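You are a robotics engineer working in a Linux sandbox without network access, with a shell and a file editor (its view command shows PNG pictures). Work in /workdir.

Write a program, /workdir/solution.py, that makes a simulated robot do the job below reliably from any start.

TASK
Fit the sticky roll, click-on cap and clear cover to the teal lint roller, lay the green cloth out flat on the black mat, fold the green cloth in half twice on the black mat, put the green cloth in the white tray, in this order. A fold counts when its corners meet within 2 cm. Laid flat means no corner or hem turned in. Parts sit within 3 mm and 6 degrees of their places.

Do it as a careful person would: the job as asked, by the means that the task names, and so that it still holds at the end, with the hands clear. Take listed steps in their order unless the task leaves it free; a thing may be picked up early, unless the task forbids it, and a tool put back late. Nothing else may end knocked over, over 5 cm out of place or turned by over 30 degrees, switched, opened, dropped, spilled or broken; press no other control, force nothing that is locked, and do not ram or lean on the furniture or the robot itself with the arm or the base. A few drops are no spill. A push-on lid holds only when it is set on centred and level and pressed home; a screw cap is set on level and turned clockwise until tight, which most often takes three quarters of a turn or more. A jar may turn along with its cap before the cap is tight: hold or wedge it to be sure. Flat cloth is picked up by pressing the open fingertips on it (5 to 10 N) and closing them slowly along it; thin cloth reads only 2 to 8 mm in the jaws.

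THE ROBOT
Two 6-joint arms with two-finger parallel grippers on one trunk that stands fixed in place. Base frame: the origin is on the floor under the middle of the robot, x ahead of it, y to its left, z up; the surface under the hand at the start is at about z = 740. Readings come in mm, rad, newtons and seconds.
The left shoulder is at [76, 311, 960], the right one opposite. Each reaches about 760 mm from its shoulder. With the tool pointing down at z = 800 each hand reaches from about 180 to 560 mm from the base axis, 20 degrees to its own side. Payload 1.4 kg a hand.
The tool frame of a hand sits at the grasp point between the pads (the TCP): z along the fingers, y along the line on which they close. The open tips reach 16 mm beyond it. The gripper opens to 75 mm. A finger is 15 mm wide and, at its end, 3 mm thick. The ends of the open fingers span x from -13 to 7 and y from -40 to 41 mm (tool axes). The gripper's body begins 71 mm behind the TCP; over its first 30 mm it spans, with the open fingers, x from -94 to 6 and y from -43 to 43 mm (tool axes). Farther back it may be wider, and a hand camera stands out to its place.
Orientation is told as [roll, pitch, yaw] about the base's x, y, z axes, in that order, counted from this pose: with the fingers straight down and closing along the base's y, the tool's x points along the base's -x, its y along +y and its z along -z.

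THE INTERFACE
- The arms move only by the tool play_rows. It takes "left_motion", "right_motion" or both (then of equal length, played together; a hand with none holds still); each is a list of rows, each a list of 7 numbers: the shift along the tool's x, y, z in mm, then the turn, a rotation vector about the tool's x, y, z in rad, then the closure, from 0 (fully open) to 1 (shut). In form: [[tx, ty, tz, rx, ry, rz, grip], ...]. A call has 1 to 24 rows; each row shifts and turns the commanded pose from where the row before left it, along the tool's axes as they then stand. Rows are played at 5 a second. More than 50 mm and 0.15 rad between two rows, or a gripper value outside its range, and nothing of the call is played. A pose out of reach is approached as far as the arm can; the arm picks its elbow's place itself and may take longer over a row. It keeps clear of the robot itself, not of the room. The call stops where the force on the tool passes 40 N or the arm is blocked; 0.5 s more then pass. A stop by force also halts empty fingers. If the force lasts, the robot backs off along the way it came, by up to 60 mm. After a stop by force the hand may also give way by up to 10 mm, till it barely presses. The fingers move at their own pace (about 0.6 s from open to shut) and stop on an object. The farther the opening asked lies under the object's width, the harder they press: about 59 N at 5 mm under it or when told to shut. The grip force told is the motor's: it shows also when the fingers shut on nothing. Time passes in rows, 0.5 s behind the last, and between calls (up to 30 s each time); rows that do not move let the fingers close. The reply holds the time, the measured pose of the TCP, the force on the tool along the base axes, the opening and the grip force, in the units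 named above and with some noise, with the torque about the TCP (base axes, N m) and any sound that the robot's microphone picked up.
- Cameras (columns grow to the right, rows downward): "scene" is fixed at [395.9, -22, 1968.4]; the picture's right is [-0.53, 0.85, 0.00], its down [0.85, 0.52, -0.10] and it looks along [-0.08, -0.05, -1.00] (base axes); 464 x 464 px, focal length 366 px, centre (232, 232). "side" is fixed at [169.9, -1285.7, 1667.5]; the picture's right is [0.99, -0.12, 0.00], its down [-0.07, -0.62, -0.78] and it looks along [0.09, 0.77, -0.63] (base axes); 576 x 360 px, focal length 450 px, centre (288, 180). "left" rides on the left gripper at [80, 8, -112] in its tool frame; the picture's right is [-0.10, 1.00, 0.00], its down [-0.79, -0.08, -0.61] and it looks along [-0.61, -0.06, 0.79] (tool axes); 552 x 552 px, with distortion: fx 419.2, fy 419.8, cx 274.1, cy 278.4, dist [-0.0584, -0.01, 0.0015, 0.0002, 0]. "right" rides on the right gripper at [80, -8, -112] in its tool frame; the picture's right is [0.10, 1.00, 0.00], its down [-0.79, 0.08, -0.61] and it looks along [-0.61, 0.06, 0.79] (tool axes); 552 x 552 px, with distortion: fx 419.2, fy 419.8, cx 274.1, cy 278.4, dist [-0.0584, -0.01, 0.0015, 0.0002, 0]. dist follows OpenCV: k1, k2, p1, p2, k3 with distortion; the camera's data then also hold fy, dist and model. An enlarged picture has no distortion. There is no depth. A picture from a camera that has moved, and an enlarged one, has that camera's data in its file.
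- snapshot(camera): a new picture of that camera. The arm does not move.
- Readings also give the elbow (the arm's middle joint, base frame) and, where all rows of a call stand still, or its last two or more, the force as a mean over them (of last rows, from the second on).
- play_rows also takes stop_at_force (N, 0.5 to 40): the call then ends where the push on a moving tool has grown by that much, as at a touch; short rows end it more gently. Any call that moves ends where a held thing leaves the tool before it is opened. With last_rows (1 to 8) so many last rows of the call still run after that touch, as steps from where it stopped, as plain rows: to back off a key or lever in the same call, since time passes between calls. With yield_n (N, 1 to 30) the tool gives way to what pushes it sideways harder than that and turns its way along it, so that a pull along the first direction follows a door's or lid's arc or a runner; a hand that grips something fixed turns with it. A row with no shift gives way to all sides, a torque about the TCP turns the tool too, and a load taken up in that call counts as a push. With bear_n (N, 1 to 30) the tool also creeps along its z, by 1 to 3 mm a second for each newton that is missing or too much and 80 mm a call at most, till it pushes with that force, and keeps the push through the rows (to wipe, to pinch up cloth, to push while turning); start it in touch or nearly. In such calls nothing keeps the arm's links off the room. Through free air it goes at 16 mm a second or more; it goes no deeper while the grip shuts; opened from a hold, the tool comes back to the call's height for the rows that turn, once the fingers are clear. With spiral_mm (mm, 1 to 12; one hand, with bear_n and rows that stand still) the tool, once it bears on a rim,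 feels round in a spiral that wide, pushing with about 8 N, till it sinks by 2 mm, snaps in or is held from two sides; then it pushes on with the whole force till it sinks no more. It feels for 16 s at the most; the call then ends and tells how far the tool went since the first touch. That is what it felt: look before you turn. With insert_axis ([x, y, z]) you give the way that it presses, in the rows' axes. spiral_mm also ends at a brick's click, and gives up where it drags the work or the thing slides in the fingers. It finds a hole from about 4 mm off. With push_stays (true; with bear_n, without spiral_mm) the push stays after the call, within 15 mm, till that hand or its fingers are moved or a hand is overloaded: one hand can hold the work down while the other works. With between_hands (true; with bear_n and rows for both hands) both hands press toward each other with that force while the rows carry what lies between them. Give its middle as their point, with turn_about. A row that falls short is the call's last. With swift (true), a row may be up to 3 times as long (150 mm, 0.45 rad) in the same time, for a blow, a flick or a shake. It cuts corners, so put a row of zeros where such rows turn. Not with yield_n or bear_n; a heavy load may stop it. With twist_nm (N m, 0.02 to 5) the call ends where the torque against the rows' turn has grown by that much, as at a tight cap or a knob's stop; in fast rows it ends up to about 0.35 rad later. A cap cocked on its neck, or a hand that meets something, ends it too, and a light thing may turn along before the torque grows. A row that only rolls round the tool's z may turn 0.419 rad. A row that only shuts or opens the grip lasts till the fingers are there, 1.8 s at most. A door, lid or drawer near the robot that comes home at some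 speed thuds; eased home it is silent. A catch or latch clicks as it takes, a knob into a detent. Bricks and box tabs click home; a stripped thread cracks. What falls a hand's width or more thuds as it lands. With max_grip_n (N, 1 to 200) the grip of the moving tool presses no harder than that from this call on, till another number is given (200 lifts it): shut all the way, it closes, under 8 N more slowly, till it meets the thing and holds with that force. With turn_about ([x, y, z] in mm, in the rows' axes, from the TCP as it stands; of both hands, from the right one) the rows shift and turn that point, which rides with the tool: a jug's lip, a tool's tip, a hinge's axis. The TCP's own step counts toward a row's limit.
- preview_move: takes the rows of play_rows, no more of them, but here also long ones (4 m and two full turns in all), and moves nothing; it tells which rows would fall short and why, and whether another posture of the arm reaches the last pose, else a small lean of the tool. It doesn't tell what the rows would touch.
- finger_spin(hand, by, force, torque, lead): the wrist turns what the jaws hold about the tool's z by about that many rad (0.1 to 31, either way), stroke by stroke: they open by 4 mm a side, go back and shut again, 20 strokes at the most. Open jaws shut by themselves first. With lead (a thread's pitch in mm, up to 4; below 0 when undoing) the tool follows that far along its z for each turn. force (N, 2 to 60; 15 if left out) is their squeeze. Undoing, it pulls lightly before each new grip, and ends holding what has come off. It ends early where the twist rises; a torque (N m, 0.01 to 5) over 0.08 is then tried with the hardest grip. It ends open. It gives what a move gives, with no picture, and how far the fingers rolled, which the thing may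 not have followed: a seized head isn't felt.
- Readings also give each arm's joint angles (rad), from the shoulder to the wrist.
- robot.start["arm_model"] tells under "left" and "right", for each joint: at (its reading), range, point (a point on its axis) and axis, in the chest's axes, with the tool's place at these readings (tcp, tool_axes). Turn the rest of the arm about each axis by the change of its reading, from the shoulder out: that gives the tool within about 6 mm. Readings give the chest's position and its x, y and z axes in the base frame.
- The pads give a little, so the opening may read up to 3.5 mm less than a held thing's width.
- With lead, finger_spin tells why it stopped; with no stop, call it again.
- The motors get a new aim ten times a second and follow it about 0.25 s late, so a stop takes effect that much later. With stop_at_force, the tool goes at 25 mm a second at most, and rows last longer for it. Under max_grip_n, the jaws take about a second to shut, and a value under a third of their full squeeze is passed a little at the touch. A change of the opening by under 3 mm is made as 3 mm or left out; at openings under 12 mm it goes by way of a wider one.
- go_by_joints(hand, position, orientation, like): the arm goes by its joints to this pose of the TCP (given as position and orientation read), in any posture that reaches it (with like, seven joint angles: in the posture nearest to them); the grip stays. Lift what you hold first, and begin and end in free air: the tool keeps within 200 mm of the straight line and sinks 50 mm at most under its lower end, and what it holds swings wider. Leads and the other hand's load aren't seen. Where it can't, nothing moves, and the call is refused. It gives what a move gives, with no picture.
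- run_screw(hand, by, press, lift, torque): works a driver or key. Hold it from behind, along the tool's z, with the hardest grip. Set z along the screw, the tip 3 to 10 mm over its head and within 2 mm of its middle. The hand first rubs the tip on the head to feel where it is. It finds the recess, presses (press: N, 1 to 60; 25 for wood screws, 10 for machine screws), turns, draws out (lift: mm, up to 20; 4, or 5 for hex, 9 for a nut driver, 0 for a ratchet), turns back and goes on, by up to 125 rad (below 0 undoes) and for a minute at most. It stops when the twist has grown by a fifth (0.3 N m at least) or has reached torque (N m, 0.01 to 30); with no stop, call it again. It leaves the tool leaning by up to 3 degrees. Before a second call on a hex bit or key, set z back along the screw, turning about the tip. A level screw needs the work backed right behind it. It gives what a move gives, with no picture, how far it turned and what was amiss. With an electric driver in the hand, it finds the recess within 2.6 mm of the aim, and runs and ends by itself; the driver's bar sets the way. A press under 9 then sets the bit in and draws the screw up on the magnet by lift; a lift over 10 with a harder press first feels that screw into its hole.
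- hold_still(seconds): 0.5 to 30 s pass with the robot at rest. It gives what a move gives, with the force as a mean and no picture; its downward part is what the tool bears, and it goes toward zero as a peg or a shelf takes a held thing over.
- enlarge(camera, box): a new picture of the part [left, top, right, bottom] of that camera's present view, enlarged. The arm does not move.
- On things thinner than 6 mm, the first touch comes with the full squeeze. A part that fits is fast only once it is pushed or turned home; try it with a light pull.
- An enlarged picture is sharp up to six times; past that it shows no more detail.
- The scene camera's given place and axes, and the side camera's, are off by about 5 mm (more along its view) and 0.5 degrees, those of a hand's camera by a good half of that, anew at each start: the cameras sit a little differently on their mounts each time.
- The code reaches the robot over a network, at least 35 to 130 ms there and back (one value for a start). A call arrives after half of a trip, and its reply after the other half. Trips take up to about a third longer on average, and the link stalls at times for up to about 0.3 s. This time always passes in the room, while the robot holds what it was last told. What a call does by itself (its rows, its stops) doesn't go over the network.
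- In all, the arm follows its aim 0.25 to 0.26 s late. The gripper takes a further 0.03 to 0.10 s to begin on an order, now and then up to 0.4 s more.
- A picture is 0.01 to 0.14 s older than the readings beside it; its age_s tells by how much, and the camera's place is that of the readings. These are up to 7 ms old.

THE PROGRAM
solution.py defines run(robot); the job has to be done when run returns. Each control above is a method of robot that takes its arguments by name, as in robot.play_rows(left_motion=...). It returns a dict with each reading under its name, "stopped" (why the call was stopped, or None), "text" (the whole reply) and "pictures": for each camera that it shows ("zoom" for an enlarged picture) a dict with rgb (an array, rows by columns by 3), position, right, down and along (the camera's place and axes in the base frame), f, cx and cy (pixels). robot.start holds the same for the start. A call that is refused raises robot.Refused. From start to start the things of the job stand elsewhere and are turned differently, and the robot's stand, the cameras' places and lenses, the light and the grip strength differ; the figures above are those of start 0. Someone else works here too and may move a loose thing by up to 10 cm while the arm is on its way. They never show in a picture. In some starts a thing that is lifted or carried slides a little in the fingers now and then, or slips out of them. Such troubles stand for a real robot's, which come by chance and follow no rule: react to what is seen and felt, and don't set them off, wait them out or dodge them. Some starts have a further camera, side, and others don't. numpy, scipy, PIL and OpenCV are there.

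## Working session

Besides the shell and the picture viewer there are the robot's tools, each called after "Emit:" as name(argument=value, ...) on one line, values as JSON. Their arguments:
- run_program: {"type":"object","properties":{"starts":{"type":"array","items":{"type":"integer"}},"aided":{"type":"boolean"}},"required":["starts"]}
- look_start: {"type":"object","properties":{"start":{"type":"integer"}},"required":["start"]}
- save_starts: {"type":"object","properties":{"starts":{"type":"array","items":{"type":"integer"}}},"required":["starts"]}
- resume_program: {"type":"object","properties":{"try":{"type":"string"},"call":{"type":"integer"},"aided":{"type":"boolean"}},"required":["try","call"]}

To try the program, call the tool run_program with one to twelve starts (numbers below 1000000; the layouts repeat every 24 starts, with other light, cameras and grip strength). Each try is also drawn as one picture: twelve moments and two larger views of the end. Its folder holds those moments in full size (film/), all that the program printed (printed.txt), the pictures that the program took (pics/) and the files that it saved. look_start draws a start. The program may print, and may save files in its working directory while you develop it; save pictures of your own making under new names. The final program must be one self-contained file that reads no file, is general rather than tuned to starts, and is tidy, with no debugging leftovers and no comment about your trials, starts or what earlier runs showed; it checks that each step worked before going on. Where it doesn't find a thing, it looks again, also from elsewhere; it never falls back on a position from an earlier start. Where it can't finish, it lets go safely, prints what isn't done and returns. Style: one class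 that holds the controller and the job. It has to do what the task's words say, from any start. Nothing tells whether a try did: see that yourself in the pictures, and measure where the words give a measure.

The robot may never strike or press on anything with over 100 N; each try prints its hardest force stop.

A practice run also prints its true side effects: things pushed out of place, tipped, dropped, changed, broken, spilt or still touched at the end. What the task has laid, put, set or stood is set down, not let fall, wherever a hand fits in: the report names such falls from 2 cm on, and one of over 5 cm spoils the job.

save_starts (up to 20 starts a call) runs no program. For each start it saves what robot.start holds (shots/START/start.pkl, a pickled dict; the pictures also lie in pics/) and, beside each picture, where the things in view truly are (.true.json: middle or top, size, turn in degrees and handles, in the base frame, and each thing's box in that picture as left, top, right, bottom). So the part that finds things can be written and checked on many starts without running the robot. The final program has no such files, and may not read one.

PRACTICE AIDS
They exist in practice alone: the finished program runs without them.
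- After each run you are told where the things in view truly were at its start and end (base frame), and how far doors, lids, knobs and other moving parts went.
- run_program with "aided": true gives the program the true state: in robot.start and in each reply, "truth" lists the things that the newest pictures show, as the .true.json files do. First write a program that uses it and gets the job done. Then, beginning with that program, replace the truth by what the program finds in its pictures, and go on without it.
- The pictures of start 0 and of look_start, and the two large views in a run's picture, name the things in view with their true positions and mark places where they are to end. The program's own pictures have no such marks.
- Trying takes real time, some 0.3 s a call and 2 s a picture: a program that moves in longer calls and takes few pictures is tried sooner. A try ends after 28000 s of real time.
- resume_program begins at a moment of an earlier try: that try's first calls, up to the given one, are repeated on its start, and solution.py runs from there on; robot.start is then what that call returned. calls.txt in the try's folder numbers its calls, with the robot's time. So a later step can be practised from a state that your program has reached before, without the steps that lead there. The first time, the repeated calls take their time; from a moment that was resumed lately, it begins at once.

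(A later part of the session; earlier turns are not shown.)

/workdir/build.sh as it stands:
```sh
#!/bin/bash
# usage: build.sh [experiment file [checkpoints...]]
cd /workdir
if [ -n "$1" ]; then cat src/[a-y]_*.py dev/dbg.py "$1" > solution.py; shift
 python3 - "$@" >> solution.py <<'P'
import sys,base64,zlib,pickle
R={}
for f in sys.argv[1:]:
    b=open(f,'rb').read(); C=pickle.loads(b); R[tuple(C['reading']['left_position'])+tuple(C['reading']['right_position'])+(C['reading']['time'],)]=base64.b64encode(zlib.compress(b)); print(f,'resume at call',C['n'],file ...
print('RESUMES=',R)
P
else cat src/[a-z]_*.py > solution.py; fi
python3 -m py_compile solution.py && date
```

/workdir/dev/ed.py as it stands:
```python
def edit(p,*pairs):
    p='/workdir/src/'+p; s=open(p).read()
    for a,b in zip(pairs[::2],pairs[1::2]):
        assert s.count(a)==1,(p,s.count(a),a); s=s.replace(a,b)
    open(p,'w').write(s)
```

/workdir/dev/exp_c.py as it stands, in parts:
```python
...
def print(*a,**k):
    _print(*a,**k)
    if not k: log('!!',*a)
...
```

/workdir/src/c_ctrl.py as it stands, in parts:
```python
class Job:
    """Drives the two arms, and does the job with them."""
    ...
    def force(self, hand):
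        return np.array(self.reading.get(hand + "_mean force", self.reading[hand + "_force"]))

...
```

```bash
cd /workdir && sed -n 1,420p solution.py
```

```text
"""Assembles a lint roller, then spreads, folds and stows a cloth with two soft arms.

Lengths are in mm, angles in rad, poses are 4 x 4 matrices in the base frame.
"""
import itertools

import cv2
import numpy as np
from scipy import ndimage, optimize
from scipy.spatial.distance import cdist, pdist
from scipy.spatial.transform import Rotation

deg = np.radians
UP = np.array([0.0, 0.0, 1.0])
HANDS = ("left", "right")
SIDE = {"left": 1.0, "right": -1.0}
OTHER = {"left": "right", "right": "left"}

# The arms. Joint order: base, shoulder, elbow, wrist pitch, wrist yaw, roll.
TOOL_DOWN = np.diag([-1.0, 1.0, -1.0])
TOOL_AHEAD = np.array([[0.0, 0.0, 1.0], [0.0, 1.0, 0.0], [-1.0, 0.0, 0.0]])
LINKS = np.array([[20.0, 0, 0], [0, 0, 264.0], [245.0, 0, 60.0], [74.0, 0, 0]])
WRIST_TO_TCP = np.array([44.0, 0.0, 166.3])
JOINT_LOW = np.array([-2.4, -0.55, -1.10, -1.47, -1.45, -1.98])
JOINT_HIGH = np.array([2.4, 2.0, 1.40, 1.47, 1.45, 1.98])
STIFFNESS = np.array([75e3, 75e3, 75e3, 17e3, 17e3, 17e3])  # N mm per rad
FRICTION_LAG = deg([0.25, 0.72, 0.42, 0.35, 0.30, 0.32])
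MOTOR_PLAY = deg([0.16, 0.05, 0.01, 0.02, 0.06, 0.04])  # the link trails the motor
WEIGHT_PLAY = deg([0.0, 0.05, 0.0, 0.13, 0.08, 0.07])  # the link hangs on one flank of its gears
FLEX = deg([0.0, 0.05, 0.0, 0.25, 0.36, 0.0])  # per N m
OPENING = 75.0
TIP = 16.0
PINCH_FORCE, PAT_FORCE = 11.5, 8.0  # N, as asked of the motors; their friction takes a part
GENTLE_GRIP, FIRM_GRIP = 10.0, 28.0  # N
NO_LOAD = np.zeros((0, 4))

# Straight pieces of a finger's outline as its camera sees it: two ends and the way outward,
# each as (x, distance from the pad's face, z).
FINGER_EDGES = np.array([
    [[4.6, 0.4, 16.0], [4.6, 1.2, 16.0], [1, 0, 1]],
    [[4.0, 4.7, 12.0], [5.0, 7.4, -8.0], [0, 1, 0]],
    [[6.0, 10.1, -19.0], [6.0, 19.8, -42.0], [0, 1, 0]],
    [[-2.9, 0.0, 14.5], [-7.0, 0.0, 11.0], [0, -1, 0]],
    [[-15.9, 0.0, 1.0], [-37.2, 0.0, -32.0], [0, -1, 0]]])

TABLE = 740.0
MAT_SIZE = np.array([440.0, 490.0])
CLOTH_SIDE = 315.0
PINCH, INSET = 40.0, 14.0  # from which opening, and how far inside its edges, one layer is pinched
WIDE_PINCH, WIDE_INSET = 66.0, 23.0  # the same for two layers
CORNER_INSET = 25.5  # along the diagonal; any deeper, and the open fingers step on the folded cloth
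CREASE = 4.0  # the length of cloth that a pinch takes up for good
STAGGER = 5.0  # the first fold ends so far to the right, as the inner layer comes out longer in the second
MEETING = np.linspace(13.0, 17.0, 14)  # for each attempt: corners that look farther apart are folded anew
RECESS = 3.5  # the second fold ends so far ahead, so that the bottom layer shows and can be swept up
SPRING = 58.0  # about how far beyond the fingertips a folded end of two layers comes to lie,
USUAL_DRAG, USUAL_HOLD = 13.0, 39.0  # if their pinch drags the cloth so far and ends so far inside their edge
RETRY_SLOPES = (0.0, 0.04, -0.03)  # how much lower the outer fingertip goes after each pinch that missed
# Distance ahead and height of the fingertips as they lay the hanging cloth down. The way is flat
# where the lower hem touches, so that the hem trails and is not tucked under.
LAYING = ((380, 335), (380, 300), (355, 290), (330, 280), (305, 270), (280, 255), (250, 230), (35, 17), (0, 5))
STROKE = ((0.0, 0.75), (0.45, 0.6), (0.7, 0.3), (0.75, 0.0))  # the way over a flap, in shares of its length
FINE = 4  # points of a joint path between two stations
SQUARE = np.array([[-1.0, -1.0], [1.0, -1.0], [1.0, 1.0], [-1.0, 1.0]])
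TRAY_SIDE, TRAY_FLOOR, TRAY_RIM = 212.0, 4.0, 25.0
TABLE_LOW, TABLE_HIGH = np.array([-240.0, -560.0]), np.array([450.0, 900.0])  # from the mat's middle


class Trouble(Exception):
    """A step of the job could not be done."""


SETBACKS = (Trouble, ValueError, IndexError, cv2.error)  # the others come of pictures that make no sense


# ---------------------------------------------------------------- geometry

def unit(vectors):
    vectors = np.asarray(vectors, float)
    return vectors / np.maximum(np.linalg.norm(vectors, axis=-1, keepdims=True), 1e-9)


def turn(axis, angle):
    """Rotation matrices about the x, y or z axis (0, 1, 2)."""
    angle = np.asarray(angle, float)
    i, j = (axis + 1) % 3, (axis + 2) % 3
    matrix = np.zeros(angle.shape + (3, 3))
    matrix[..., axis, axis] = 1.0
    matrix[..., i, i] = matrix[..., j, j] = np.cos(angle)
    matrix[..., j, i] = np.sin(angle)
    matrix[..., i, j] = -np.sin(angle)
    return matrix


def make_pose(position, rotation):
    position, rotation = np.asarray(position, float), np.asarray(rotation, float)
    pose = np.zeros(np.broadcast_shapes(position.shape[:-1], rotation.shape[:-2]) + (4, 4))
    pose[..., :3, :3], pose[..., :3, 3], pose[..., 3, 3] = rotation, position, 1.0
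    return pose


def small_pose(shift_and_turn):
    return make_pose(shift_and_turn[..., :3], Rotation.from_rotvec(shift_and_turn[..., 3:]).as_matrix())


def tool_pose(position, yaw, tilt, roll=0.0):
    """The tool at a point, its fingers leaning by `tilt` from straight down toward `yaw`."""
    return make_pose(position, turn(2, yaw) @ turn(1, -np.asarray(tilt)) @ turn(0, roll) @ TOOL_DOWN)


def shifted(pose, shift):
    return make_pose(pose[..., :3, 3] + shift, pose[..., :3, :3])


def backed(pose, distance):
    """A tool pose drawn back along the fingers."""
    return shifted(pose, -distance * pose[..., :3, 2])


def transform(pose, points):
    return np.asarray(points, float) @ np.swapaxes(pose[..., :3, :3], -1, -2) + pose[..., None, :3, 3]


def rotation_between(start, end):
    """The rotation vector from one pose to another, in the axes of the first."""
    return Rotation.from_matrix(start[:3, :3].T @ end[:3, :3]).as_rotvec()


def blend(start, end, fractions):
    """Poses on the straight way between two poses."""
    fractions = np.asarray(fractions, float)[:, None]
    turns = Rotation.from_rotvec(fractions * rotation_between(start, end)).as_matrix()
    return make_pose(start[:3, 3] + fractions * (end[:3, 3] - start[:3, 3]), start[:3, :3] @ turns)


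def along_polyline(corners, fractions):
    """Points at given fractions of each side of an open polyline, with the sides' directions."""
    sides = np.diff(corners, axis=0)
    points = corners[:-1, None] + np.asarray(fractions)[None, :, None] * sides[:, None]
    return points.reshape(-1, corners.shape[1]), np.repeat(unit(sides), len(fractions), axis=0)


def resampled(path, count):
    """A path with so many points, spread evenly over those that it has."""
    places = np.linspace(0, len(path) - 1, count)
    return np.column_stack([np.interp(places, np.arange(len(path)), column) for column in np.transpose(path)])


def robust_fit(misfits, start, rounds=4, soft=1.5):
    """Parameters that make the misfits small, outliers aside; each is expected to be 0 +- 1."""
    values, identity = np.array(start, float), np.eye(len(start))
    for _ in range(rounds):
        base = misfits(values)
        slopes = np.column_stack([(misfits(values + 1e-3 * step) - base) / 1e-3 for step in identity])
        change = np.zeros(len(values))
        for _ in range(6):
            weighted = slopes.T / (1.0 + ((base + slopes @ change) / soft) ** 2)
            change = -np.linalg.solve(weighted @ slopes + identity, weighted @ base + values)
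        values = values + change
    return values


# ---------------------------------------------------------------- kinematics

def arm_base(hand):
    return np.array([60.0, 300.0 * SIDE[hand], 960.0])


def bearing(hand, place):
    """The direction in which an arm reaches for a place."""
    away = np.asarray(place)[..., :2] - arm_base(hand)[:2]
    return np.arctan2(away[..., 1], away[..., 0])


def arm_chain(hand, joints):
    """Tool pose, the places of base, shoulder, elbow, wrist pitch and wrist, and the joint axes."""
    joints = np.asarray(joints, float)
    swing = turn(2, joints[..., 0])
    pitches = np.cumsum(joints[..., 1:4], axis=-1)
    frames = [swing] + [swing @ turn(1, pitches[..., i]) for i in range(3)]
    places = [np.broadcast_to(arm_base(hand), joints.shape[:-1] + (3,))]
    for frame, link in zip(frames, LINKS):
        places.append(places[-1] + frame @ link)
    rotation = frames[3] @ turn(2, joints[..., 4]) @ turn(0, joints[..., 5]) @ TOOL_AHEAD
    axes = [swing[..., 2]] + [swing[..., 1]] * 3 + [frames[3][..., 2], rotation[..., 2]]
    pose = make_pose(places[4] + rotation @ WRIST_TO_TCP, rotation)
    return pose, np.stack(places, axis=-2), np.stack(axes, axis=-2)


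def forward(hand, joints):
    return arm_chain(hand, joints)[0]


def inverse(hand, pose):
    """Joint angles for tool poses; a pose out of reach gives a stretched elbow."""
    rotation = pose[..., :3, :3]
    wrist = pose[..., :3, 3] - rotation @ WRIST_TO_TCP - arm_base(hand)
    swing = np.arctan2(wrist[..., 1], wrist[..., 0])
    local = turn(2, -swing) @ rotation @ TOOL_AHEAD.T
    pitch = np.arctan2(-local[..., 2, 0], local[..., 0, 0])
    yaw = np.arcsin(np.clip(local[..., 1, 0], -1, 1))
    roll = np.arctan2(-local[..., 1, 2], local[..., 1, 1])
    out = np.hypot(wrist[..., 0], wrist[..., 1]) - LINKS[0, 0] - LINKS[3, 0] * np.cos(pitch)
    high = wrist[..., 2] + LINKS[3, 0] * np.sin(pitch)
    upper, fore = np.linalg.norm(LINKS[1:3], axis=1)
    bend = np.arccos(np.clip((out ** 2 + high ** 2 - upper ** 2 - fore ** 2) / (2 * upper * fore), -1, 1))
    shoulder = np.arctan2(out, high) - np.arctan2(fore * np.sin(bend), upper + fore * np.cos(bend))
    elbow = bend - np.arctan2(LINKS[2, 0], LINKS[2, 2])
    return np.stack([swing, shoulder, elbow, pitch - shoulder - elbow, yaw, roll], axis=-1)


def jacobian(hand, joints):
    """Shift of the TCP for each radian of each joint, one row a joint."""
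    pose, places, axes = arm_chain(hand, joints)
    return np.cross(axes, pose[..., None, :3, 3] - places[..., [0, 1, 2, 3, 4, 4], :])


def sag(hand, joints):
    """How far the arm's weight turns each link away from its motor."""
    pose, places, axes = arm_chain(hand, joints)
    masses = [(places[..., 1:3, :].mean(axis=-2), 1.2, 1), (places[..., 2:4, :].mean(axis=-2), 1.0, 2),
              (places[..., 4, :], 0.85, 3), (transform(pose, [[-40, 0, -90]])[..., 0, :], 0.7, 5)]
    torques = np.zeros(axes.shape[:-1])
    for centre, mass, last in masses:
        levers = centre[..., None, :] - places[..., [0, 1, 2, 3, 4, 4], :]
        torques += np.sum(np.cross(levers, -0.00981 * mass * UP) * axes, axis=-1) * (np.arange(6) <= last)
    return FLEX * torques + WEIGHT_PLAY * np.tanh(torques / 0.05)


def base_error(hand, shift_and_turn):
    """The motion that takes an arm from its nominal place to its true one."""
    base = arm_base(hand)
    return shifted(small_pose(shift_and_turn), base) @ make_pose(-base, np.eye(3))


def hand_spheres(width):
    """The gripper with its camera as spheres (x, y, z, radius) in the tool frame."""
    spheres = [(80, 0, -114, 22), (55, 0, -117, 11), (30, 0, -119, 9), (5, 0, -121, 9),
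               (-44, 0, -115, 35), (-44, 0, -150, 35), (-44, 0, -185, 35), (-86, 0, -105, 18)]
    spheres += [(x, y, -86, 15) for x in (-8, -35, -62, -82) for y in (-31, 0, 31)]
    for z, thick, xs in ((12, 4, (2, -4)), (0, 8, (2, -12)), (-15, 12, (0, -16, -30)),
                         (-32, 18, (-3, -25, -48)), (-50, 24, (-6, -30, -55, -80)),
                         (-68, 26, (-7, -35, -62, -82))):
        spheres += [(x, side * (width + thick) / 2, z, thick / 2) for x in xs for side in (-1, 1)]
    return np.array(spheres, float)


def arm_spheres(hand, joints, in_hand):
    """Centres and radii of spheres that cover the arm and those given in the tool frame."""
    pose, places, axes = arm_chain(hand, joints)
    shoulder, elbow, pitch, wrist = (places[..., i, :] for i in range(1, 5))
    links = [(wrist + 62 * axes[..., 4, :], 42), (pitch, 42), (elbow, 52)]
    links += [(elbow + (pitch - elbow) * t, 42) for t in (0.2, 0.4, 0.6, 0.8)]
    links += [(shoulder + (elbow - shoulder) * t, 40) for t in (0.4, 0.7)]
    centres = np.concatenate([transform(pose, in_hand[:, :3]),
                              np.stack([centre for centre, _ in links], axis=-2)], axis=-2)
    return centres, np.concatenate([in_hand[:, 3], [radius for _, radius in links]])


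# ---------------------------------------------------------------- pictures

def camera_pose(picture):
    axes = np.column_stack([picture["right"], picture["down"], picture["along"]])
    return make_pose(picture["position"], Rotation.from_matrix(axes).as_matrix())


def project(view, points, pose=None):
    """Pixel places of points; those behind the camera come out far off the picture."""
    pose = view["pose"] if pose is None else pose
    local = (np.asarray(points, float) - pose[:3, 3]) @ pose[:3, :3]
    depth = local[..., 2:]
    return np.where(depth > 5.0, view["f"] * local[..., :2] / np.maximum(depth, 5.0) + view["centre"], -1e4)


def rays(view, pixels):
    flat = (np.asarray(pixels, float) - view["centre"]) / view["f"]
    return unit(np.concatenate([flat, np.ones(flat.shape[:-1] + (1,))], axis=-1) @ view["pose"][:3, :3].T)


def at_height(view, pixels, z):
    """The points at height z that are seen at these pixels."""
    origin, directions = view["pose"][:3, 3], rays(view, pixels)
    return origin + directions * (np.asarray(z)[..., None] - origin[2]) / np.minimum(directions[..., 2:], -1e-3)


def sample(image, pixels, outside=np.nan):
    return ndimage.map_coordinates(image, [pixels[..., 1] - 0.5, pixels[..., 0] - 0.5], order=1, cval=outside)


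def brightness(view, blur=1.0):
    return ndimage.gaussian_filter(np.log(view["rgb"].astype(np.float32).mean(axis=2) + 8.0), blur)


def plan_image(view, low, high, z, step):
    """The picture drawn on the level plane at height z; rows run along x, columns along y."""
    xs, ys = np.arange(low[0], high[0], step), np.arange(low[1], high[1], step)
    grid = np.stack(np.broadcast_arrays(xs[:, None], ys[None, :], z), axis=-1)
    pixels = (project(view, grid) - 0.5).astype(np.float32)
    return cv2.remap(view["rgb"], pixels[..., 0], pixels[..., 1], cv2.INTER_LINEAR)


def outward_normals(view, points, tangents, outward):
    """Pixel places of outline points, and the outline's outward normals in the picture."""
    pixels = project(view, points)
    along = unit(project(view, points + 0.2 * tangents) - pixels)
    normals = np.column_stack([-along[:, 1], along[:, 0]])
    facing = np.sum((project(view, points + 0.2 * outward) - pixels) * normals, axis=1)
    return pixels, normals * np.where(facing < 0, -1.0, 1.0)[:, None]


def rising_edges(image, pixels, normals, reach, least, share=0.0):
    """The first rise of `image` along each normal that has a share of the steepest one there.

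    Returns the places of the rises and which of them were found.
    """
    steps = np.arange(-reach, reach + 0.25, 0.5)
    profile = sample(image, pixels[:, None] + steps[None, :, None] * normals[:, None])
    rise = np.nan_to_num(profile[:, 4:] - profile[:, :-4], nan=-1.0)
    columns, rows = np.arange(rise.shape[1]), np.arange(len(rise))
    first = (rise > np.maximum(least, share * rise.max(axis=1, keepdims=True))).argmax(axis=1)[:, None]
    peak = np.where((columns >= first) & (columns < first + 10), rise, -1.0).argmax(axis=1)
    inner = np.clip(peak, 1, len(columns) - 2)
    before, top, after = (rise[rows, inner + k] for k in (-1, 0, 1))
    found = (top > least) & (peak == inner) & (before > 0) & (after > 0)
    fine = np.clip((before - after) / (2 * np.minimum(before - 2 * top + after, -1e-6)), -1, 1)
    return pixels + (steps[inner + 2] + 0.5 * fine)[:, None] * normals, found


def finger_outline(width):
    """Points on the outline of both fingers in the tool frame, with tangents and outward ways."""
    parts = []
    for mirror in ([1, -1, 1], [1, 1, 1]):
        for edge in FINGER_EDGES:
            points, tangents = along_polyline((edge[:2] + [0, width / 2, 0]) * mirror, np.linspace(0, 1, 4))
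            parts.append((points, tangents, np.tile(edge[2] * mirror, (len(points), 1))))
    return [np.concatenate(column) for column in zip(*parts)]


def mat_outline(mat, count=40):
    """Points on the edge of a mat given as (x, y, yaw), with tangents and outward ways."""
    square = np.array([[-1, -1, 0], [1, -1, 0], [1, 1, 0], [-1, 1, 0], [-1, -1, 0]]) * np.append(MAT_SIZE / 2, 0)
    corners = square @ turn(2, mat[2]).T + [mat[0], mat[1], TABLE]
    points, tangents = along_polyline(corners, np.linspace(0.02, 0.98, count))
    return points, tangents, np.cross(tangents, UP)


def gripper_mask(view, width):
    """The pixels of a hand camera's picture that its own gripper may cover."""
    mask = np.zeros(view["rgb"].shape[:2], np.uint8)
    finger = np.array([[8, -2, 19], [8, 7, 19], [-13, -2, 11], [8, 11, -12], [-50, -2, -45],
                       [8, -2, -72], [8, 28, -50], [8, 28, -75]]) + [0, width / 2, 0]
    body = np.array([[x, y, z] for x in (-60, 8) for y in (-70, 70) for z in (-63, -105)])
    for solid in (finger, finger * [1, -1, 1], body):
        outline = cv2.convexHull(project(view, solid, view["mount"]).astype(np.int32))
        cv2.fillConvexPoly(mask, outline, 1)
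    return mask


def in_sight(mask, pixels, border=4):
    """Which pixels lie in the picture and off the mask."""
    height, width = mask.shape
    inside = np.all((pixels > border) & (pixels < [width - border, height - border]), axis=-1)
    index = np.where(inside[..., None], pixels, 0).astype(int)
    return inside & (mask[index[..., 1], index[..., 0]] == 0)


def blobs(mask, least):
    """The connected patches of a mask that have at least so many pixels, largest first."""
    _, labels, stats, _ = cv2.connectedComponentsWithStats(mask.astype(np.uint8))
    order = np.argsort(-stats[1:, cv2.CC_STAT_AREA]) + 1
    return [labels == label for label in order if stats[label, cv2.CC_STAT_AREA] >= least]


# ---------------------------------------------------------------- round parts

# Profiles from foot to top as (radius, height, whether the ring there shows as an edge).
PROFILES = {
    "roller": np.array([(0, 0, 0), (34, 0, 0), (34, 6, 1), (14, 14, 0), (11, 30, 0), (13, 62, 0), (27.5, 66, 0),
                        (27.5, 73, 1), (26.5, 74, 0), (17, 74, 0), (17, 171, 1), (14, 174, 1), (8, 174, 0),
                        (8, 182.3, 1), (6.8, 183.5, 0), (0, 183.5, 0)]),
    "roll": np.array([(0, 0, 0), (24, 0, 1), (24, 100, 1), (18, 100, 1), (0, 100, 0)], float),
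    "cap": np.array([(0, 0, 0), (21, 0, 1), (21, 11.5, 0), (19.5, 13, 0), (0, 13, 0)]),
    "cover": np.array([(0, 0, 0), (27.5, 0, 1), (27.5, 5.5, 1), (27.5, 118.4, 1), (25.9, 120, 1), (0, 120, 0)])}
# Where each part is held: its width and the height there, and the point of the tool that goes to its axis.
GRIPS = {"roller": (34.0, 150.0, (-3, 0, 0)), "roll": (48.0, 70.0, (-3, 0, 0)),
         "cap": (42.0, 8.0, (-1, 0, 12)), "cover": (55.0, 88.0, (-3, 0, 0)),
         "roller with roll": (16.0, 181.0, (-1, 0, 12)), "roller with cap": (42.0, 183.0, (-1, 0, 12))}
LYING = {"roller": deg(95.5), "roll": deg(90), "cap": deg(90), "cover": deg(90)}  # how far each can tip over
SEATS = {"roll": 74.0, "cap": 175.0, "cover": 74.0}  # height of each part's foot on the roller
TURNS = deg(np.arange(-180, 180, 15))
SPINS = make_pose(np.zeros(3), turn(2, TURNS))  # turns of a part about its axis, which all look alike
CIRCLE = SPINS[:, :3, 0]


def part_height(name):
    return PROFILES[name][-1, 1]


def part_radius(name):
    return PROFILES[name][:, 0].max()


def standing(place, height=0.0, yaw=0.0):
    """The pose of an upright part whose foot is so high over a place."""
    return make_pose(place + height * UP, turn(2, yaw))


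def lifted(pose, height):
    """A part's pose moved along its own axis."""
    return shifted(pose, height * pose[..., :3, 2])


def midpoint(name, pose):
    return lifted(pose, part_height(name) / 2)[..., :3, 3]


def resting(name, place, tip, yaw=0.0):
    """The pose of a part that rests on a place, with its top tipped over by an angle toward `yaw`."""
    radii, heights, _ = PROFILES[name].T
    foot = -part_height(name) / 2 * np.sin(tip), 0.0, np.max(radii * abs(np.sin(tip)) - heights * np.cos(tip))
```

```bash
cd /workdir && cat > dev/undef.py <<'EOF'
import ast, builtins, symtable, sys, re
src = open('solution.py').read()
top = symtable.symtable(src, 's', 'exec')
glob = {s.get_name() for s in top.get_symbols() if s.is_assigned() or s.is_imported() or s.is_namespace()}
def walk(t):
    for s in t.get_symbols():
        if s.is_referenced() and s.is_global() and s.get_name() not in glob and not hasattr(builtins, s.get_name()):
            print('UNDEF', t.get_name(), s.get_name())
        if t.get_type() == 'function' and s.is_local() and s.is_assigned() and not s.is_referenced() and not s.get_name().startswith('_'):
            free = any(s.get_name() in [x.get_name() for x in c.get_symbols()] for c in t.get_children())
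            if not free: print('unused local', t.get_name(), s.get_name())
    for c in t.get_children(): walk(c)
walk(top)
tree = ast.parse(src)
job = [n for n in tree.body if isinstance(n, ast.ClassDef) and n.name == 'Job'][0]
meth = {n.name for n in job.body if isinstance(n, ast.FunctionDef)}
attrs = {n.attr for n in ast.walk(job) if isinstance(n, ast.Attribute) and isinstance(n.value, ast.Name) and n.value.id == 'self' and isinstance(n.ctx, ast.Store)}
used = {n.attr for n in ast.walk(job) if isinstance(n, ast.Attribute) and isinstance(n.value, ast.Name) and n.value.id == 'self' and isinstance(n.ctx, ast.Load)}
print('undefined attrs', used - meth - attrs)
print('unused', (meth | attrs) - used)
for g in sorted(glob):
    if len(re.findall(r'\b' + g + r'\b', src)) < 2: print('unused global', g)
EOF
python3 dev/undef.py; python3 - <<'EOF'
import ast,glob
old=''.join(open(f).read() for f in sorted(glob.glob('/workdir/dev/bak4/[a-z]_*.py')))
new=''.join(open(f).read() for f in sorted(glob.glob('/workdir/src/[a-z]_*.py')))
import difflib
a=ast.unparse(ast.parse(old)).splitlines(); b=ast.unparse(ast.parse(new)).splitlines()
for l in difflib.unified_diff(a,b,lineterm='',n=0): print(l[:260])
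EOF
```

```text
unused local resampled places
unused local arm_chain pitches
unused local hand_spheres z
unused local hand_spheres thick
unused local arm_spheres shoulder
unused local blobs labels
unused local part_spheres angles
unused local nearest_edges sideways
unused local colour_match plan
unused local cloth_outline way
unused local quadrangle offsets
unused local hem_depth local
unused local motor_aims aim
unused local follow stations
unused local line_path fractions
unused local calibration_poses mask
unused local adopt outline
unused local survey low
unused local survey high
unused local attitudes tip
unused local note_cloth tops
unused local edge_turns slants
unused local edge_turns first
unused local edge_turns last
unused local press pushes
unused local smooth_out start
unused local plan_lay x
unused local plan_lay halves
unused local lay_out merit
unused local plan_first_fold yaw
unused local plan_first_fold inner
unused local plan_first_fold inset
unused local land shares
unused local land shifts
unused local first_fold axes
unused local stow start
undefined attrs set()
unused {'force', 'work', '__init__'}
unused global optimize
--- 
+++ 
@@ -37,0 +38 @@
+CORNER_INSET = 25.5
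@@ -40,0 +42 @@
+RECESS = 3.5
@@ -41,0 +44 @@
+USUAL_DRAG, USUAL_HOLD = (13.0, 39.0)
@@ -507 +510,2 @@
-        scores = cv2.matchTemplate(like, np.float32(mask / (mask.sum() + 1) - fringe / (fringe.sum() + 1)), cv2.TM_CCORR)
+        template = np.float32(mask / (mask.sum() + 1) - fringe / (fringe.sum() + 1))
+        scores = cv2.matchTemplate(like, template, cv2.TM_CCORR)
@@ -520,2 +524,2 @@
-    guesses = []
-    for pixel, (tip, yaws) in itertools.product(pixels, ((0.0, np.zeros(1)), (LYING[name], deg(np.arange(0, 360, 10))))):
+    attitudes, guesses = ([(0.0, np.zeros(1)), (LYING[name], deg(np.arange(0, 360, 10)))], [])
+    for pixel, (tip, yaws) in itertools.product(pixels, attitudes):
@@ -675 +679,2 @@
-            scores.append(cv2.filter2D(np.float32(signs), -1, np.float32(rim / rim.sum()), borderType=cv2.BORDER_CONSTANT))
+            template = np.float32(rim / rim.sum())
+            scores.append(cv2.filter2D(np.float32(signs), -1, template, borderType=cv2.BORDER_CONSTANT))
@@ -702 +707 @@
-    profiles = sample(brightness(view, 0.0), project(view, np.insert(points, 2, TABLE + 2.0, axis=-1)), 0.0).mean(axis=2)
+    profiles = sample(brightness(view, 0.0), project(view, on_table(points) + 2.0 * UP), 0.0).mean(axis=2)
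@@ -943 +948,2 @@
-            ways = np.array([[start, a, b, goal] for a, b in itertools.product(stops(start, goal, spread), stops(goal, start, spread))])
+            pairs = itertools.product(stops(start, goal, spread), stops(goal, start, spread))
+            ways = np.array([[start, *pair, goal] for pair in pairs])
@@ -1153,0 +1160 @@
+            spread = np.array([give, 5, 5, 0.08, 0.004, 0, 0])
@@ -1155 +1162 @@
-            return fit_body(view, group, pose, np.array([give, 5, 5, 0.08, 0.004, 0, 0]), search, part_height(name) / 2, blockers)
+            return fit_body(view, group, pose, spread, search, part_height(name) / 2, blockers)
@@ -1203 +1210,2 @@
-        usable = (self.joint_room(joints) > 0.08) & (self.clearance(hand, joints) > 30.0) & (poses[:, 2, 3] > TABLE + 215)
+        high = poses[:, 2, 3] > TABLE + 215.0
+        usable = high & (self.joint_room(joints) > 0.08) & (self.clearance(hand, joints) > 30.0)
@@ -1255 +1263,2 @@
-        merit = np.minimum(gap, 20.0) / 20.0 + np.minimum(room, 0.25) / 0.25 + 2.0 - np.abs(joints[0, ..., 5]) / 2.0 - slant
+        roll = np.abs(joints[0, ..., 5])
+        merit = np.minimum(gap, 20.0) / 20.0 + np.minimum(room, 0.25) / 0.25 + 2.0 - roll / 2.0 - slant
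@@ -1262 +1271 @@
-        middle = midpoint(name, self.poses[name])
+        middle, top = (midpoint(name, self.poses[name]), lifted(self.poses[name], part_height(name))[:3, 3])
@@ -1264 +1273 @@
-        view = self.look('left', np.vstack([around(middle, 60.0, 0.0, 30.0), lifted(self.poses[name], part_height(name))[:3, 3]]))
+        view = self.look('left', np.vstack([around(middle, 60.0, 0.0, 30.0), top]))
@@ -1286 +1295,2 @@
-        self.adopt_hold(name, tool_pose([away @ ahead, 0.0, away @ axis], 0.0, np.arctan2(tool[:3, 2] @ ahead, -tool[:3, 2] @ axis)))
+        tilt = np.arctan2(tool[:3, 2] @ ahead, -tool[:3, 2] @ axis)
+        self.adopt_hold(name, tool_pose([away @ ahead, 0.0, away @ axis], 0.0, tilt))
@@ -1313 +1323,2 @@
-        spread = np.array([1.2, 0.5, 1.2, 0.008, 0.03 if name == 'cap' else 0.012, 0.0, 0.012 * (name in ('roll', 'cover'))])
+        tipping, squeeze = (0.03 if name == 'cap' else 0.012, 0.012 if name in ('roll', 'cover') else 0.0)
+        spread, view = (np.array([1.2, 0.5, 1.2, 0.008, tipping, 0.0, squeeze]), dict(view, mask=0 * view['mask']))
@@ -1315 +1326,2 @@
-        (pose, share), (slid, slid_share) = (fit_body(dict(view, mask=0 * view['mask']), self.group(name), guess, spread, search, self.hold[2, 3]) for search in ((), slides))
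+        pose, share = fit_body(view, self.group(name), guess, spread, (), self.hold[2, 3])
+        slid, slid_share = fit_body(view, self.group(name), guess, spread, slides, self.hold[2, 3])
@@ -1349 +1361 @@
-                self.glide('left', *[shifted(rests[index], height * UP) @ self.hold for height in (15.0, -3.0)], speed=50.0)
+                self.glide('left', *shifted(rests[index], np.outer([15.0, -3.0], UP)) @ self.hold, speed=50.0)
@@ -1371 +1383,2 @@
-        return merit * (gap > 65.0) * (np.abs(reach - 440.0) < 80.0) * (off_mat > 220.0 if name == 'roller' else off_mat < 0.0)
+        allowed = off_mat > 220.0 if name == 'roller' else off_mat < 0.0
+        return merit * allowed * (gap > 65.0) * (np.abs(reach - 440.0) < 80.0)
@@ -1376,0 +1390,4 @@
+
+    def nearest(self, name, others):
+        """Of some other parts that which rests nearest to a part."""
+        return min((other for other in others if other != name), key=lambda other: np.linalg.norm((self.poses[other] - self.poses[name])[:2, 3]))
@@ -1392 +1409 @@
-                return self.move(min(ignore[1:], key=lambda other: np.linalg.norm((self.poses[other] - pose)[:2, 3])), depth + 1)
+                return self.move(self.nearest(name, ignore[1:]), depth + 1)
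@@ -1415,2 +1432,4 @@
-        self.carry_part(poses[np.argmax(np.minimum(self.clearance('left', joints), 30.0) / 300.0 + self.joint_room(joints))])
-        view = self.look('left', np.vstack([around(roller[:3, 3], 30.0, 50.0, 190.0), around(self.held_pose()[:3, 3], 30.0, 200.0, 240.0 + part_height(self.held))]))
+        merits = np.minimum(self.clearance('left', joints), 30.0) / 300.0 + self.joint_room(joints)
+        self.carry_part(poses[merits.argmax()])
+        about_part = around(self.held_pose()[:3, 3], 30.0, 200.0, 240.0 + part_height(self.held))
+        view = self.look('left', np.vstack([around(roller[:3, 3], 30.0, 50.0, 190.0), about_part]))
@@ -1475 +1494,2 @@
-        pose, share = fit_body(view, [(name, 0.0)], lifted(roller, SEATS[name]), np.array([0.7, 0.7, 3, 0.01, 0.01, 0, 0]), [(2, np.arange(-2.0, 112.0))], blockers=[(part, lifted(roller, height)) for part, height in under])
+        spread, search = (np.array([0.7, 0.7, 3, 0.01, 0.01, 0, 0]), [(2, np.arange(-2.0, 112.0))])
+        pose, share = fit_body(view, [(name, 0.0)], lifted(roller, SEATS[name]), spread, search, blockers=[(part, lifted(roller, height)) for part, height in under])
@@ -1489 +1509 @@
-            return self.move(name if merits.max() > 0 else self.nearest_to_roller())
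+            return self.move(name if merits.max() > 0 else self.nearest('roller', self.poses))
@@ -1519,3 +1538,0 @@
-
-    def nearest_to_roller(self):
-        return min((name for name in self.poses if name != 'roller'), key=lambda name: np.linalg.norm((self.poses[name] - self.poses['roller'])[:2, 3]))
@@ -1560 +1577,2 @@
-            self.obstacles['cloth'] = [(*low + 5 * step * index, 15.0, TABLE + min(20.0 + 1.2 * inward[tuple(index)], 70.0)) for index in np.argwhere(inward > 0)]
+            tops = TABLE + np.minimum(20.0 + 1.2 * inward, 70.0)
+            self.obstacles['cloth'] = [(*low + 5 * step * index, 15.0, tops[tuple(index)]) for index in np.argwhere(inward > 0)]
@@ -1587 +1605 @@
-    def see_folded(self, heights, length, hidden, tolerance):
+    def see_folded(self, heights, length, beneath, tolerance):
@@ -1590 +1608 @@
-        `hidden` names the corners to check, near left (0) or right (1), with the places where lower layers
+        `beneath` names the corners to check, near left (0) or right (1), with the places where lower layers
@@ -1598 +1616 @@
-        for index, places in hidden.items():
+        for index, places in beneath.items():
@@ -1663 +1681,2 @@
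-        costs = costs + 0.4 * (np.abs(low) + np.abs(high)) + 3.0 * np.abs(low - np.clip(low, deg(-4), deg(24))) + 0.3 * (wanted[:, 0] < 0)
+        awkward = 3.0 * np.abs(low - np.clip(low, deg(-4), deg(24))) + 0.3 * (wanted[:, 0] < 0)
+        costs = costs + 0.4 * (np.abs(low) + np.abs(high)) + awkward
@@ -1674 +1693 @@
-            if len(paths) == 1 or self.arms_apart('left', paths['left'][::2], paths['right'][::2], opening).min() > 22.0:
+            if len(paths) == 1 or self.arms_apart('left', *(paths[hand][::2] for hand in HANDS), opening).min() > 22.0:
@@ -1687 +1706,2 @@
-        return np.vstack([np.column_stack([before + across + slants, after + across + share * slants, cost * np.abs(slants)]) for share, cost in endings])
+        first, last = (before + across, after + across)
+        return np.vstack([np.column_stack([first + slants, last + share * slants, cost * np.abs(slants)]) for share, cost in endings])
@@ -1707,2 +1727,2 @@
-        misses = {hand: (pose - self.pose(hand))[:3, 3] * [1, 1, 0] for hand, pose in poses.items()}
-        self.follow({hand: self.line_path(hand, [shifted(pose, 0.7 * misses[hand])]) for hand, pose in poses.items()}, 60.0)
+        ends = {hand: shifted(pose, (pose - self.pose(hand))[:3, 3] * [0.7, 0.7, 0.0]) for hand, pose in poses.items()}
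+        self.follow({hand: self.line_path(hand, [end]) for hand, end in ends.items()}, 60.0)
@@ -1759,2 +1779,2 @@
-            stations = [start + flap * (ahead * way + height * UP) for ahead, height in STROKE]
-            paths[hand] = np.clip(self.line_path(hand, tip_pose(np.array(stations), pose[:3, :3])), JOINT_LOW, JOINT_HIGH)
+            stations = np.array([start + flap * (ahead * way + height * UP) for ahead, height in STROKE])
+            paths[hand] = np.clip(self.line_path(hand, tip_pose(stations, pose[:3, :3])), JOINT_LOW, JOINT_HIGH)
@@ -1767,0 +1788 @@
+        pose = tip_pose(on_table(point) + 6.0 * UP, tool_pose(np.zeros(3), yaw, tilt)[:3, :3])
@@ -1769 +1790 @@
-        self.touch_down({hand: tip_pose(on_table(point) + 6.0 * UP, tool_pose(np.zeros(3), yaw, tilt)[:3, :3])}, PAT_FORCE)
+        self.touch_down({hand: pose}, PAT_FORCE)
@@ -1823 +1844,2 @@
-        halves = np.linalg.norm(left - right) / 2 * np.column_stack([np.cos(angles), np.sin(angles), np.zeros((len(way), 2))])
+        leftward = np.column_stack([np.cos(angles), np.sin(angles), np.zeros((len(way), 2))])
+        halves = np.linalg.norm(left - right) / 2 * leftward
@@ -1878 +1900,2 @@
-        turns = {hand: self.edge_turns(hand, direction(ahead), direction(ahead), True)[:4] * [1, 1, 4] for hand in HANDS}
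+        yaw, inner = (direction(ahead), corners - INSET * np.outer([1, -1, -1, 1], leftward))
+        turns = {hand: self.edge_turns(hand, yaw, yaw, True)[:4] * [1, 1, 4] for hand in HANDS}
@@ -1880 +1903,2 @@
-            plan = self.plan_carry({hand: fold_arc(corners[far] - inset * ahead - INSET * SIDE[hand] * leftward, corners[near] + (inset + 12.0) * ahead - INSET * SIDE[hand] * leftward, 1.0, 10.0) for hand, near, far in (('left', 0, 3), ('right', 1, 2))}, turn
+            ways = {hand: fold_arc(inner[far] - inset * ahead, inner[near] + (inset + 12.0) * ahead, 1.0, 10.0) for hand, near, far in (('left', 0, 3), ('right', 1, 2))}
+            plan = self.plan_carry(ways, turns)
@@ -1889 +1913,2 @@
-        self.carry({hand: self.nudged(hand, path, np.outer(shares, shifts[hand])) for hand, path in paths.items()}, 4, 5, 100.0)
+        paths = {hand: self.nudged(hand, path, np.outer(shares, shifts[hand])) for hand, path in paths.items()}
+        self.carry(paths, 4, 5, 100.0)
@@ -1891 +1916,2 @@
-            self.settle(hand, shifted(self.pose(hand), np.append(targets[hand] - fingertips(self.pose(hand))[:2], 0.0)), 2.0)
+            pose = self.pose(hand)
+            self.settle(hand, shifted(pose, np.append(targets[hand] - fingertips(pose)[:2], 0.0)), 2.0)
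@@ -1928,2 +1954,2 @@
-        flap = SPRING + (drag - 13.0) + 0.7 * (held[1] + 39.0)
-        self.land(plan[1], {'right': lower + [held[0] + 3.5 + (lags[1][0] - lags[0][0]) / 2, flap] @ axes})
+        flap = SPRING + (drag - USUAL_DRAG) + 0.7 * (held[1] + USUAL_HOLD)
+        self.land(plan[1], {'right': lower + [held[0] + RECESS + (lags[1][0] - lags[0][0]) / 2, flap] @ axes})
@@ -1932 +1958,2 @@
-        return self.see_folded((4.0, 5.0, 16.0, 16.0), CLOTH_SIDE / 2, {1: [lower, lower + lags[1] @ axes]}, tolerance)[0]
+        beneath = {1: [lower, lower + lags[1] @ axes]}
+        return self.see_folded((4.0, 5.0, 16.0, 16.0), CLOTH_SIDE / 2, beneath, tolerance)[0]
@@ -1940,3 +1967,2 @@
-        depth, inward = (25.5, unit(np.sum(cloth_axes(corners), axis=0)))
-        diagonal = np.linalg.norm(corners[3] - corners[1])
-        start, hanging, yaw = (corners[1] + depth * inward, diagonal - depth, self.tray[2] + np.pi / 4)
+        inward, diagonal = (unit(np.sum(cloth_axes(corners), axis=0)), np.linalg.norm(corners[3] - corners[1]))
+        start, hanging, yaw = (corners[1] + CORNER_INSET * inward, diagonal - CORNER_INSET, self.tray[2] + np.pi / 4)
@@ -1944,2 +1970,4 @@
-        end = self.tray[:2] - (diagonal / 2 - depth + 2.0) * back
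-        way = np.array([[*start, 2, 0], [*start, 25, 0], [*start + 0.5 * hanging * inward, 0.6 * hanging, 0], [*start + 0.7 * hanging * inward, hanging + 50, 0], [*end + 0.95 * hanging * back, hanging + 50, 1], [*end + 0.9 * hanging * back, hanging + 5, 1], [
+        end = self.tray[:2] - (diagonal / 2 - CORNER_INSET + 2.0) * back
+        lifting = ((0.0, 2.0), (0.0, 25.0), (0.5 * hanging, 0.6 * hanging), (0.7 * hanging, hanging + 50.0))
+        lowering = ((0.95 * hanging, hanging + 50.0), (0.9 * hanging, hanging + 5.0), (0.6 * hanging, 0.75 * hanging), (15.0, 40.0), (0.0, TRAY_FLOOR + 10.0))
+        way = np.array([[*start + distance * inward, TABLE + height, 0.0] for distance, height in lifting] + [[*end + distance * back, TABLE + height, 1.0] for distance, height in lowering])
```

```bash
cd /workdir && grep -n "optimize\|self\.force\|def force\|def work" solution.py; sed -n 1,12p src/a_head.py
```

```text
9:from scipy import ndimage, optimize
932:    def force(self, hand):
2250:    def work(self):
"""Assembles a lint roller, then spreads, folds and stows a cloth with two soft arms.

Lengths are in mm, angles in rad, poses are 4 x 4 matrices in the base frame.
"""
import itertools

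import cv2
import numpy as np
from scipy import ndimage, optimize
from scipy.spatial.distance import cdist, pdist
from scipy.spatial.transform import Rotation
```

```bash
cd /workdir && sed -n 925,942p solution.py; grep -n "\.force(\|optimize" dev/*.py | grep -v final_v | grep -v "^dev/bak" | head -20
```

```text
    def goal_pose(self, hand):
        return self.pose_at(hand, self.goal[hand])

    def width(self, hand):
        return self.reading[hand + "_gripper_width"]

    def force(self, hand):
        return np.array(self.reading.get(hand + "_mean force", self.reading[hand + "_force"]))

    # ------------------------------------------------------------ motion

    def play(self, aims, grips=None, **options):
        """Send the motors through the given joint aims. Returns why the robot stopped, or None."""
        paths = {hand: np.vstack([self.aim[hand], path]) for hand, path in aims.items()}
        sizes = [self.row_sizes(hand, path, 47.0, 0.14) for hand, path in paths.items()]
        cuts = np.ceil(np.max(sizes, axis=0) + 1e-6).astype(int)
        times = np.concatenate([[0.0]] + [i + np.arange(1, n + 1) / n for i, n in enumerate(cuts)])
dev/cal2.py:31:            x=optimize.least_squares(res,np.zeros(27),args=(m,),loss='soft_l1',x_scale='jac').x; r=res(x,m)[:-27]
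dev/cal4.py:24:    x=optimize.least_squares(res,np.zeros(n),loss='soft_l1',f_scale=.7).x; r=res(x)[:-n]; p=un(x)
dev/cal6.py:21:    x=optimize.least_squares(res,np.zeros(18+17*4),args=(g,),loss='soft_l1',f_scale=.7).x; r=res(x,g)[:-len(x)]
dev/clk.py:8:trace('pinch',lambda j,r,p,*a,**k: say(j,'pinched',[(h,j.width(h),tipof(j,h),j.force(h),np.degrees([direction(-j.pose(h)[:3,0]),np.arccos(-j.pose(h)[2,2])])) for h in p]))
dev/clk.py:41:    j.pinch(P,opening); j.follow(part(P,0,3),190,5); side(j,'hang2'); say(j,[(j.width(h),j.force(h)) for h in HANDS]); j.follow(part(P,3,7),170,4); say(j,[tipof(j,h) for h in P]); hand_shot(j,'right','down'); j.release(P,opening); say(j,'released'); return True
dev/clkit.py:30:    j.set_grip(h,0,rows=10); print('closed',h,t,j.width(h),tip(j,h),j.force(h))
dev/e2.py:7:    c0=true_sq(j); j.set_grips([h],[opening],max_grip_n=200); j.touch_down({h:pose},force); t0=tipof(j,h); s0=j.pose(h)[2,1]*np.sign(j.pose(h)[:2,1]@inward); f=j.force(h)[2]
dev/e5.py:2:    h='left'; say(j,'   play',r,'tip',tipof(j,h),'goal',fingertips(j.goal_pose(h)),ori(j,h),'roll %.1f'%np.degrees(j.pose(h)[2,1]),'w',j.width(h),'F',j.force(h),'aim',np.round(j.aim[h],2).tolist())
dev/exp_a.py:8:trace('step',lambda j,r,*a: log('     ',j.held_pose()[:3,3]-j.places['roller'],j.force('left')) if 'lower_on' in j.stack else 0)
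dev/exp_a.py:9:trace('push_down',lambda j,r,h,f: say(j,' push',f[-1],j.held_pose()[:3,3]-j.places['roller'],j.force('left'),j.width('left')) if j.held else 0)
dev/exp_asm1.py:47:        def say(tag): print('  ',tag,(j.pose(h)@inhand)[:3,3]-[R[0],R[1],0],j.force(h),j.width(h),j.reading['stopped'])
dev/exp_c.py:10:trace('step',lambda j,r,*a: LOWER.append((j.held_pose()[:3,3]-j.poses['roller'][:3,3],j.force('left'))) if 'lower_on' in j.stack else 0)
dev/exp_c.py:12:trace('push_down',lambda j,r,h,f: say(j,' push',f[-1],j.held_pose()[:3,3]-j.poses['roller'][:3,3],j.force('left'),j.width('left')) if j.held and f[-1]>0 else 0)
dev/exp_c.py:68:    if j.stack[-2:-1]==['pinch'] and widths==[0.0]: j.before={h:(ii(tipof(j,h)),ii(j.force(h))) for h in hands}
dev/exp_cl1.py:6:    j.play({h:j.motor_aims(h,np.array([j.goal[h]]*3),push=np.outer([.4,.8,1],[0,0,-F]))}); print('pressed',transform(j.pose(h),[[1.5,0,16]]),j.force(h))
dev/exp_cl1.py:8:    j.set_grip(h,0,rows=10); print('closed',j.width(h),transform(j.pose(h),[[1.5,0,16]]),j.force(h))
dev/exp_cl2.py:30:    j.set_grip(h,0,rows=10); print('closed',h,t,j.width(h),tip(j,h),j.force(h))
dev/exp_cl2.py:61:    sweep(j,{'left':[[330,y+s+60,900],[350,y+s+60,1080],[470,y+s+60,1050]],'right':[[330,y-s+60,900],[350,y-s+60,1080],[470,y-s+60,1050]]},speed=200); shot('two','side'); shot('two'); print(j.force('left'),j.force('right'))
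dev/exp_data.py:32:        print('touch',h,t,tip[:,2].min(),j.force(h)); j.glide(h,P)
dev/fing.py:24:            v['x']=optimize.least_squares(lambda x:np.r_[resv(v,x*sig,P),x],v['x']/sig,loss='soft_l1').x*sig
```

```bash
cd /workdir && python3 - <<'EOF'
exec(open('dev/ed.py').read())
edit('a_head.py','from scipy import ndimage, optimize','from scipy import ndimage')
edit('c_ctrl.py','''    def force(self, hand):
        return np.array(self.reading.get(hand + "_mean force", self.reading[hand + "_force"]))

''','')
EOF
cat >> dev/dbg.py <<'EOF'

Job.force = lambda self, hand: np.array(self.reading.get(hand + "_mean force", self.reading[hand + "_force"]))
EOF
./build.sh && python3 dev/undef.py | grep -v "unused local"; cp solution.py dev/final_v3.py; sed -n 2195,2270p solution.py
```

```text
undefined attrs set()
unused {'work', '__init__'}
        self.release(plan[1], 60.0)
        for ahead, leftward in ((-5.0, 42.0), (14.0, 14.0), (-4.0, -4.0)):
            self.pat("right", end + turn(2, self.tray[2])[:2, :2] @ [ahead, leftward], yaw)
        self.see_tray()
        corners = self.see_folded((10.0, 10.0, 18.0, 18.0), CLOTH_SIDE / 2, {1: []}, tolerance)[0]
        if np.abs((corners - self.tray[:2]) @ turn(2, self.tray[2])[:2, :2]).max() > TRAY_SIDE / 2:
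            raise Trouble("the cloth is not all in the tray")

    def tidy_cloth(self):
        """Spread the cloth, fold it twice and stow it; begin anew if a step goes wrong."""
        for tolerance in MEETING:
            corners = self.spread()
            try:
                corners, lags = self.first_fold(corners, tolerance + 2.0)
                return self.stow(self.second_fold(corners, lags, tolerance), tolerance + 2.5)
            except SETBACKS as setback:
                print("Trying again:", setback)
        raise Trouble("the cloth could not be folded and stowed")

    # ------------------------------------------------------------ the whole job

    def see_mat(self):
        for view in self.table_views():
            self.mat = self.find_mat(view)
            if self.mat is not None:
                return
        raise Trouble("the mat is not to be seen")

    def prepare(self):
        """Find the mat and the things about it, and calibrate arms and cameras."""
        for _ in range(3):
            try:
                self.obstacles = {"unseen": [(550.0, 0.0, 900.0, TABLE + 195.0)]}
                for hand in HANDS:
                    self.take_up(hand)
                self.see_mat()
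                tallest = max((part_height(name) for name in self.survey()), default=0.0)
                self.obstacles["unseen"] = [(self.mat[0] + 130.0, self.mat[1] + 480.0, 230.0, TABLE + tallest)]
                self.calibrate()
                return self.forget("unseen")
            except SETBACKS as setback:
                print("Trying again:", setback)
        raise Trouble("the robot could not find its way about the table")

    def come_to_rest(self):
        """Set down whatever is still held, and take the hands clear."""
        self.withdraw()
        if self.held:
            self.set_down()
        self.put_cloth_down()
        self.park()

    def work(self):
        """Do the steps in their order; stop at one that can't be done, and tell what is left."""
        steps = [(self.prepare, "finding the way about the table"),
                 (self.assemble, "fitting roll, cap and cover to the lint roller"),
                 (self.tidy_cloth, "laying the cloth flat, folding it twice and putting it in the tray")]
        try:
            while steps:
                steps[0][0]()
                steps.pop(0)
        except SETBACKS + (self.robot.Refused,) as setback:
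            print("Giving up:", setback)
        try:
            self.come_to_rest()
        except SETBACKS as setback:
            print("The hands could not be taken clear:", setback)
        print("Not done: " + "; ".join(name for _, name in steps) if steps else "The job is done.")


def run(robot):
    Job(robot).work()
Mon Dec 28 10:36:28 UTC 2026
```

Emit:
run_program(starts=[312,319])

```text
start 312: the program ran to its end; ended at 587 s after 363 calls; force stops 0; side effects: none; picture: runs/101_start312/film.png
truly, at the start (base frame, mm): teal lint roller middle [488.0, 79.0, 832.0], turned -100.0 degrees; sticky roll middle [644.0, 99.0, 790.0], turned -118.0 degrees; clear cover middle [478.0, 184.0, 800.0], turned -87.0 degrees; click-on cap middle [652.0, 204.0, 746.0], turned 73.0 degrees; green cloth middle [329.0, 167.0, 762.0], its own corners [[237.0, 199.0, 747.0], [329.0, 122.0, 741.0], [275.0, 91.0, 776.0], [427.0, 289.0, 746.0]], 23% lying open; black mat top [475.0, -205.0, 740.0], turned -90.0 degrees; cloth tray top [385.0, -585.0, 744.0], turned -90.0 degrees
truly, at the end (base frame, mm): teal lint roller middle [487.0, 458.0, 832.0], turned -46.0 degrees; sticky roll middle [488.0, 458.0, 864.0], turned -90.0 degrees; clear cover middle [488.0, 458.0, 874.0], turned -53.0 degrees; click-on cap middle [487.0, 458.0, 921.0], turned 121.0 degrees; green cloth middle [379.0, -589.0, 755.0], its own corners [[312.0, -667.0, 760.0], [315.0, -675.0, 751.0], [311.0, -674.0, 748.0], [310.0, -666.0, 746.0]], 26% lying open; black mat top [475.0, -205.0, 740.0], turned -90.0 degrees; cloth tray top [385.0, -585.0, 744.0], turned -90.0 degrees; white tray middle [385.0, -585.0, 752.0], turned -90.0 degrees
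The job is done.

start 319: the program ran to its end; ended at 1786 s after 949 calls; force stops 0; side effects: none; picture: runs/101_start319/film.png
truly, at the start (base frame, mm): teal lint roller middle [426.0, 212.0, 832.0], turned -102.0 degrees; sticky roll middle [699.0, 214.0, 790.0], turned -99.0 degrees; clear cover middle [478.0, 319.0, 800.0], turned 89.0 degrees; click-on cap middle [589.0, 167.0, 746.0], turned -170.0 degrees; green cloth middle [298.0, 323.0, 763.0], its own corners [[213.0, 367.0, 758.0], [284.0, 287.0, 742.0], [217.0, 294.0, 761.0], [384.0, 453.0, 743.0]], 22% lying open; black mat top [425.0, -105.0, 740.0], turned -90.0 degrees; cloth tray top [335.0, -485.0, 744.0], turned -90.0 degrees
truly, at the end (base frame, mm): teal lint roller middle [389.0, 597.0, 832.0], turned -44.0 degrees; sticky roll middle [390.0, 598.0, 864.0], turned -46.0 degrees; clear cover middle [390.0, 599.0, 874.0], turned 132.0 degrees; click-on cap middle [389.0, 597.0, 921.0], turned -111.0 degrees; green cloth middle [332.0, -485.0, 752.0], its own corners [[254.0, -561.0, 746.0], [257.0, -556.0, 759.0], [260.0, -564.0, 758.0], [259.0, -564.0, 753.0]], 26% lying open; black mat top [425.0, -105.0, 740.0], turned -90.0 degrees; cloth tray top [335.0, -485.0, 744.0], turned -90.0 degrees; white tray middle [335.0, -485.0, 752.0], turned -90.0 degrees
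Trying again: the corners of the cloth lie 27 mm apart
Trying again: the fingers missed the cloth
Trying again: the fingers missed the cloth
Trying again: the corners of the cloth lie 17 mm apart
Trying again: the cloth is not neatly folded
Trying again: the corners of the cloth lie 25 mm apart
Trying again: the corners of the cloth lie 22 mm apart
The job is done.
```

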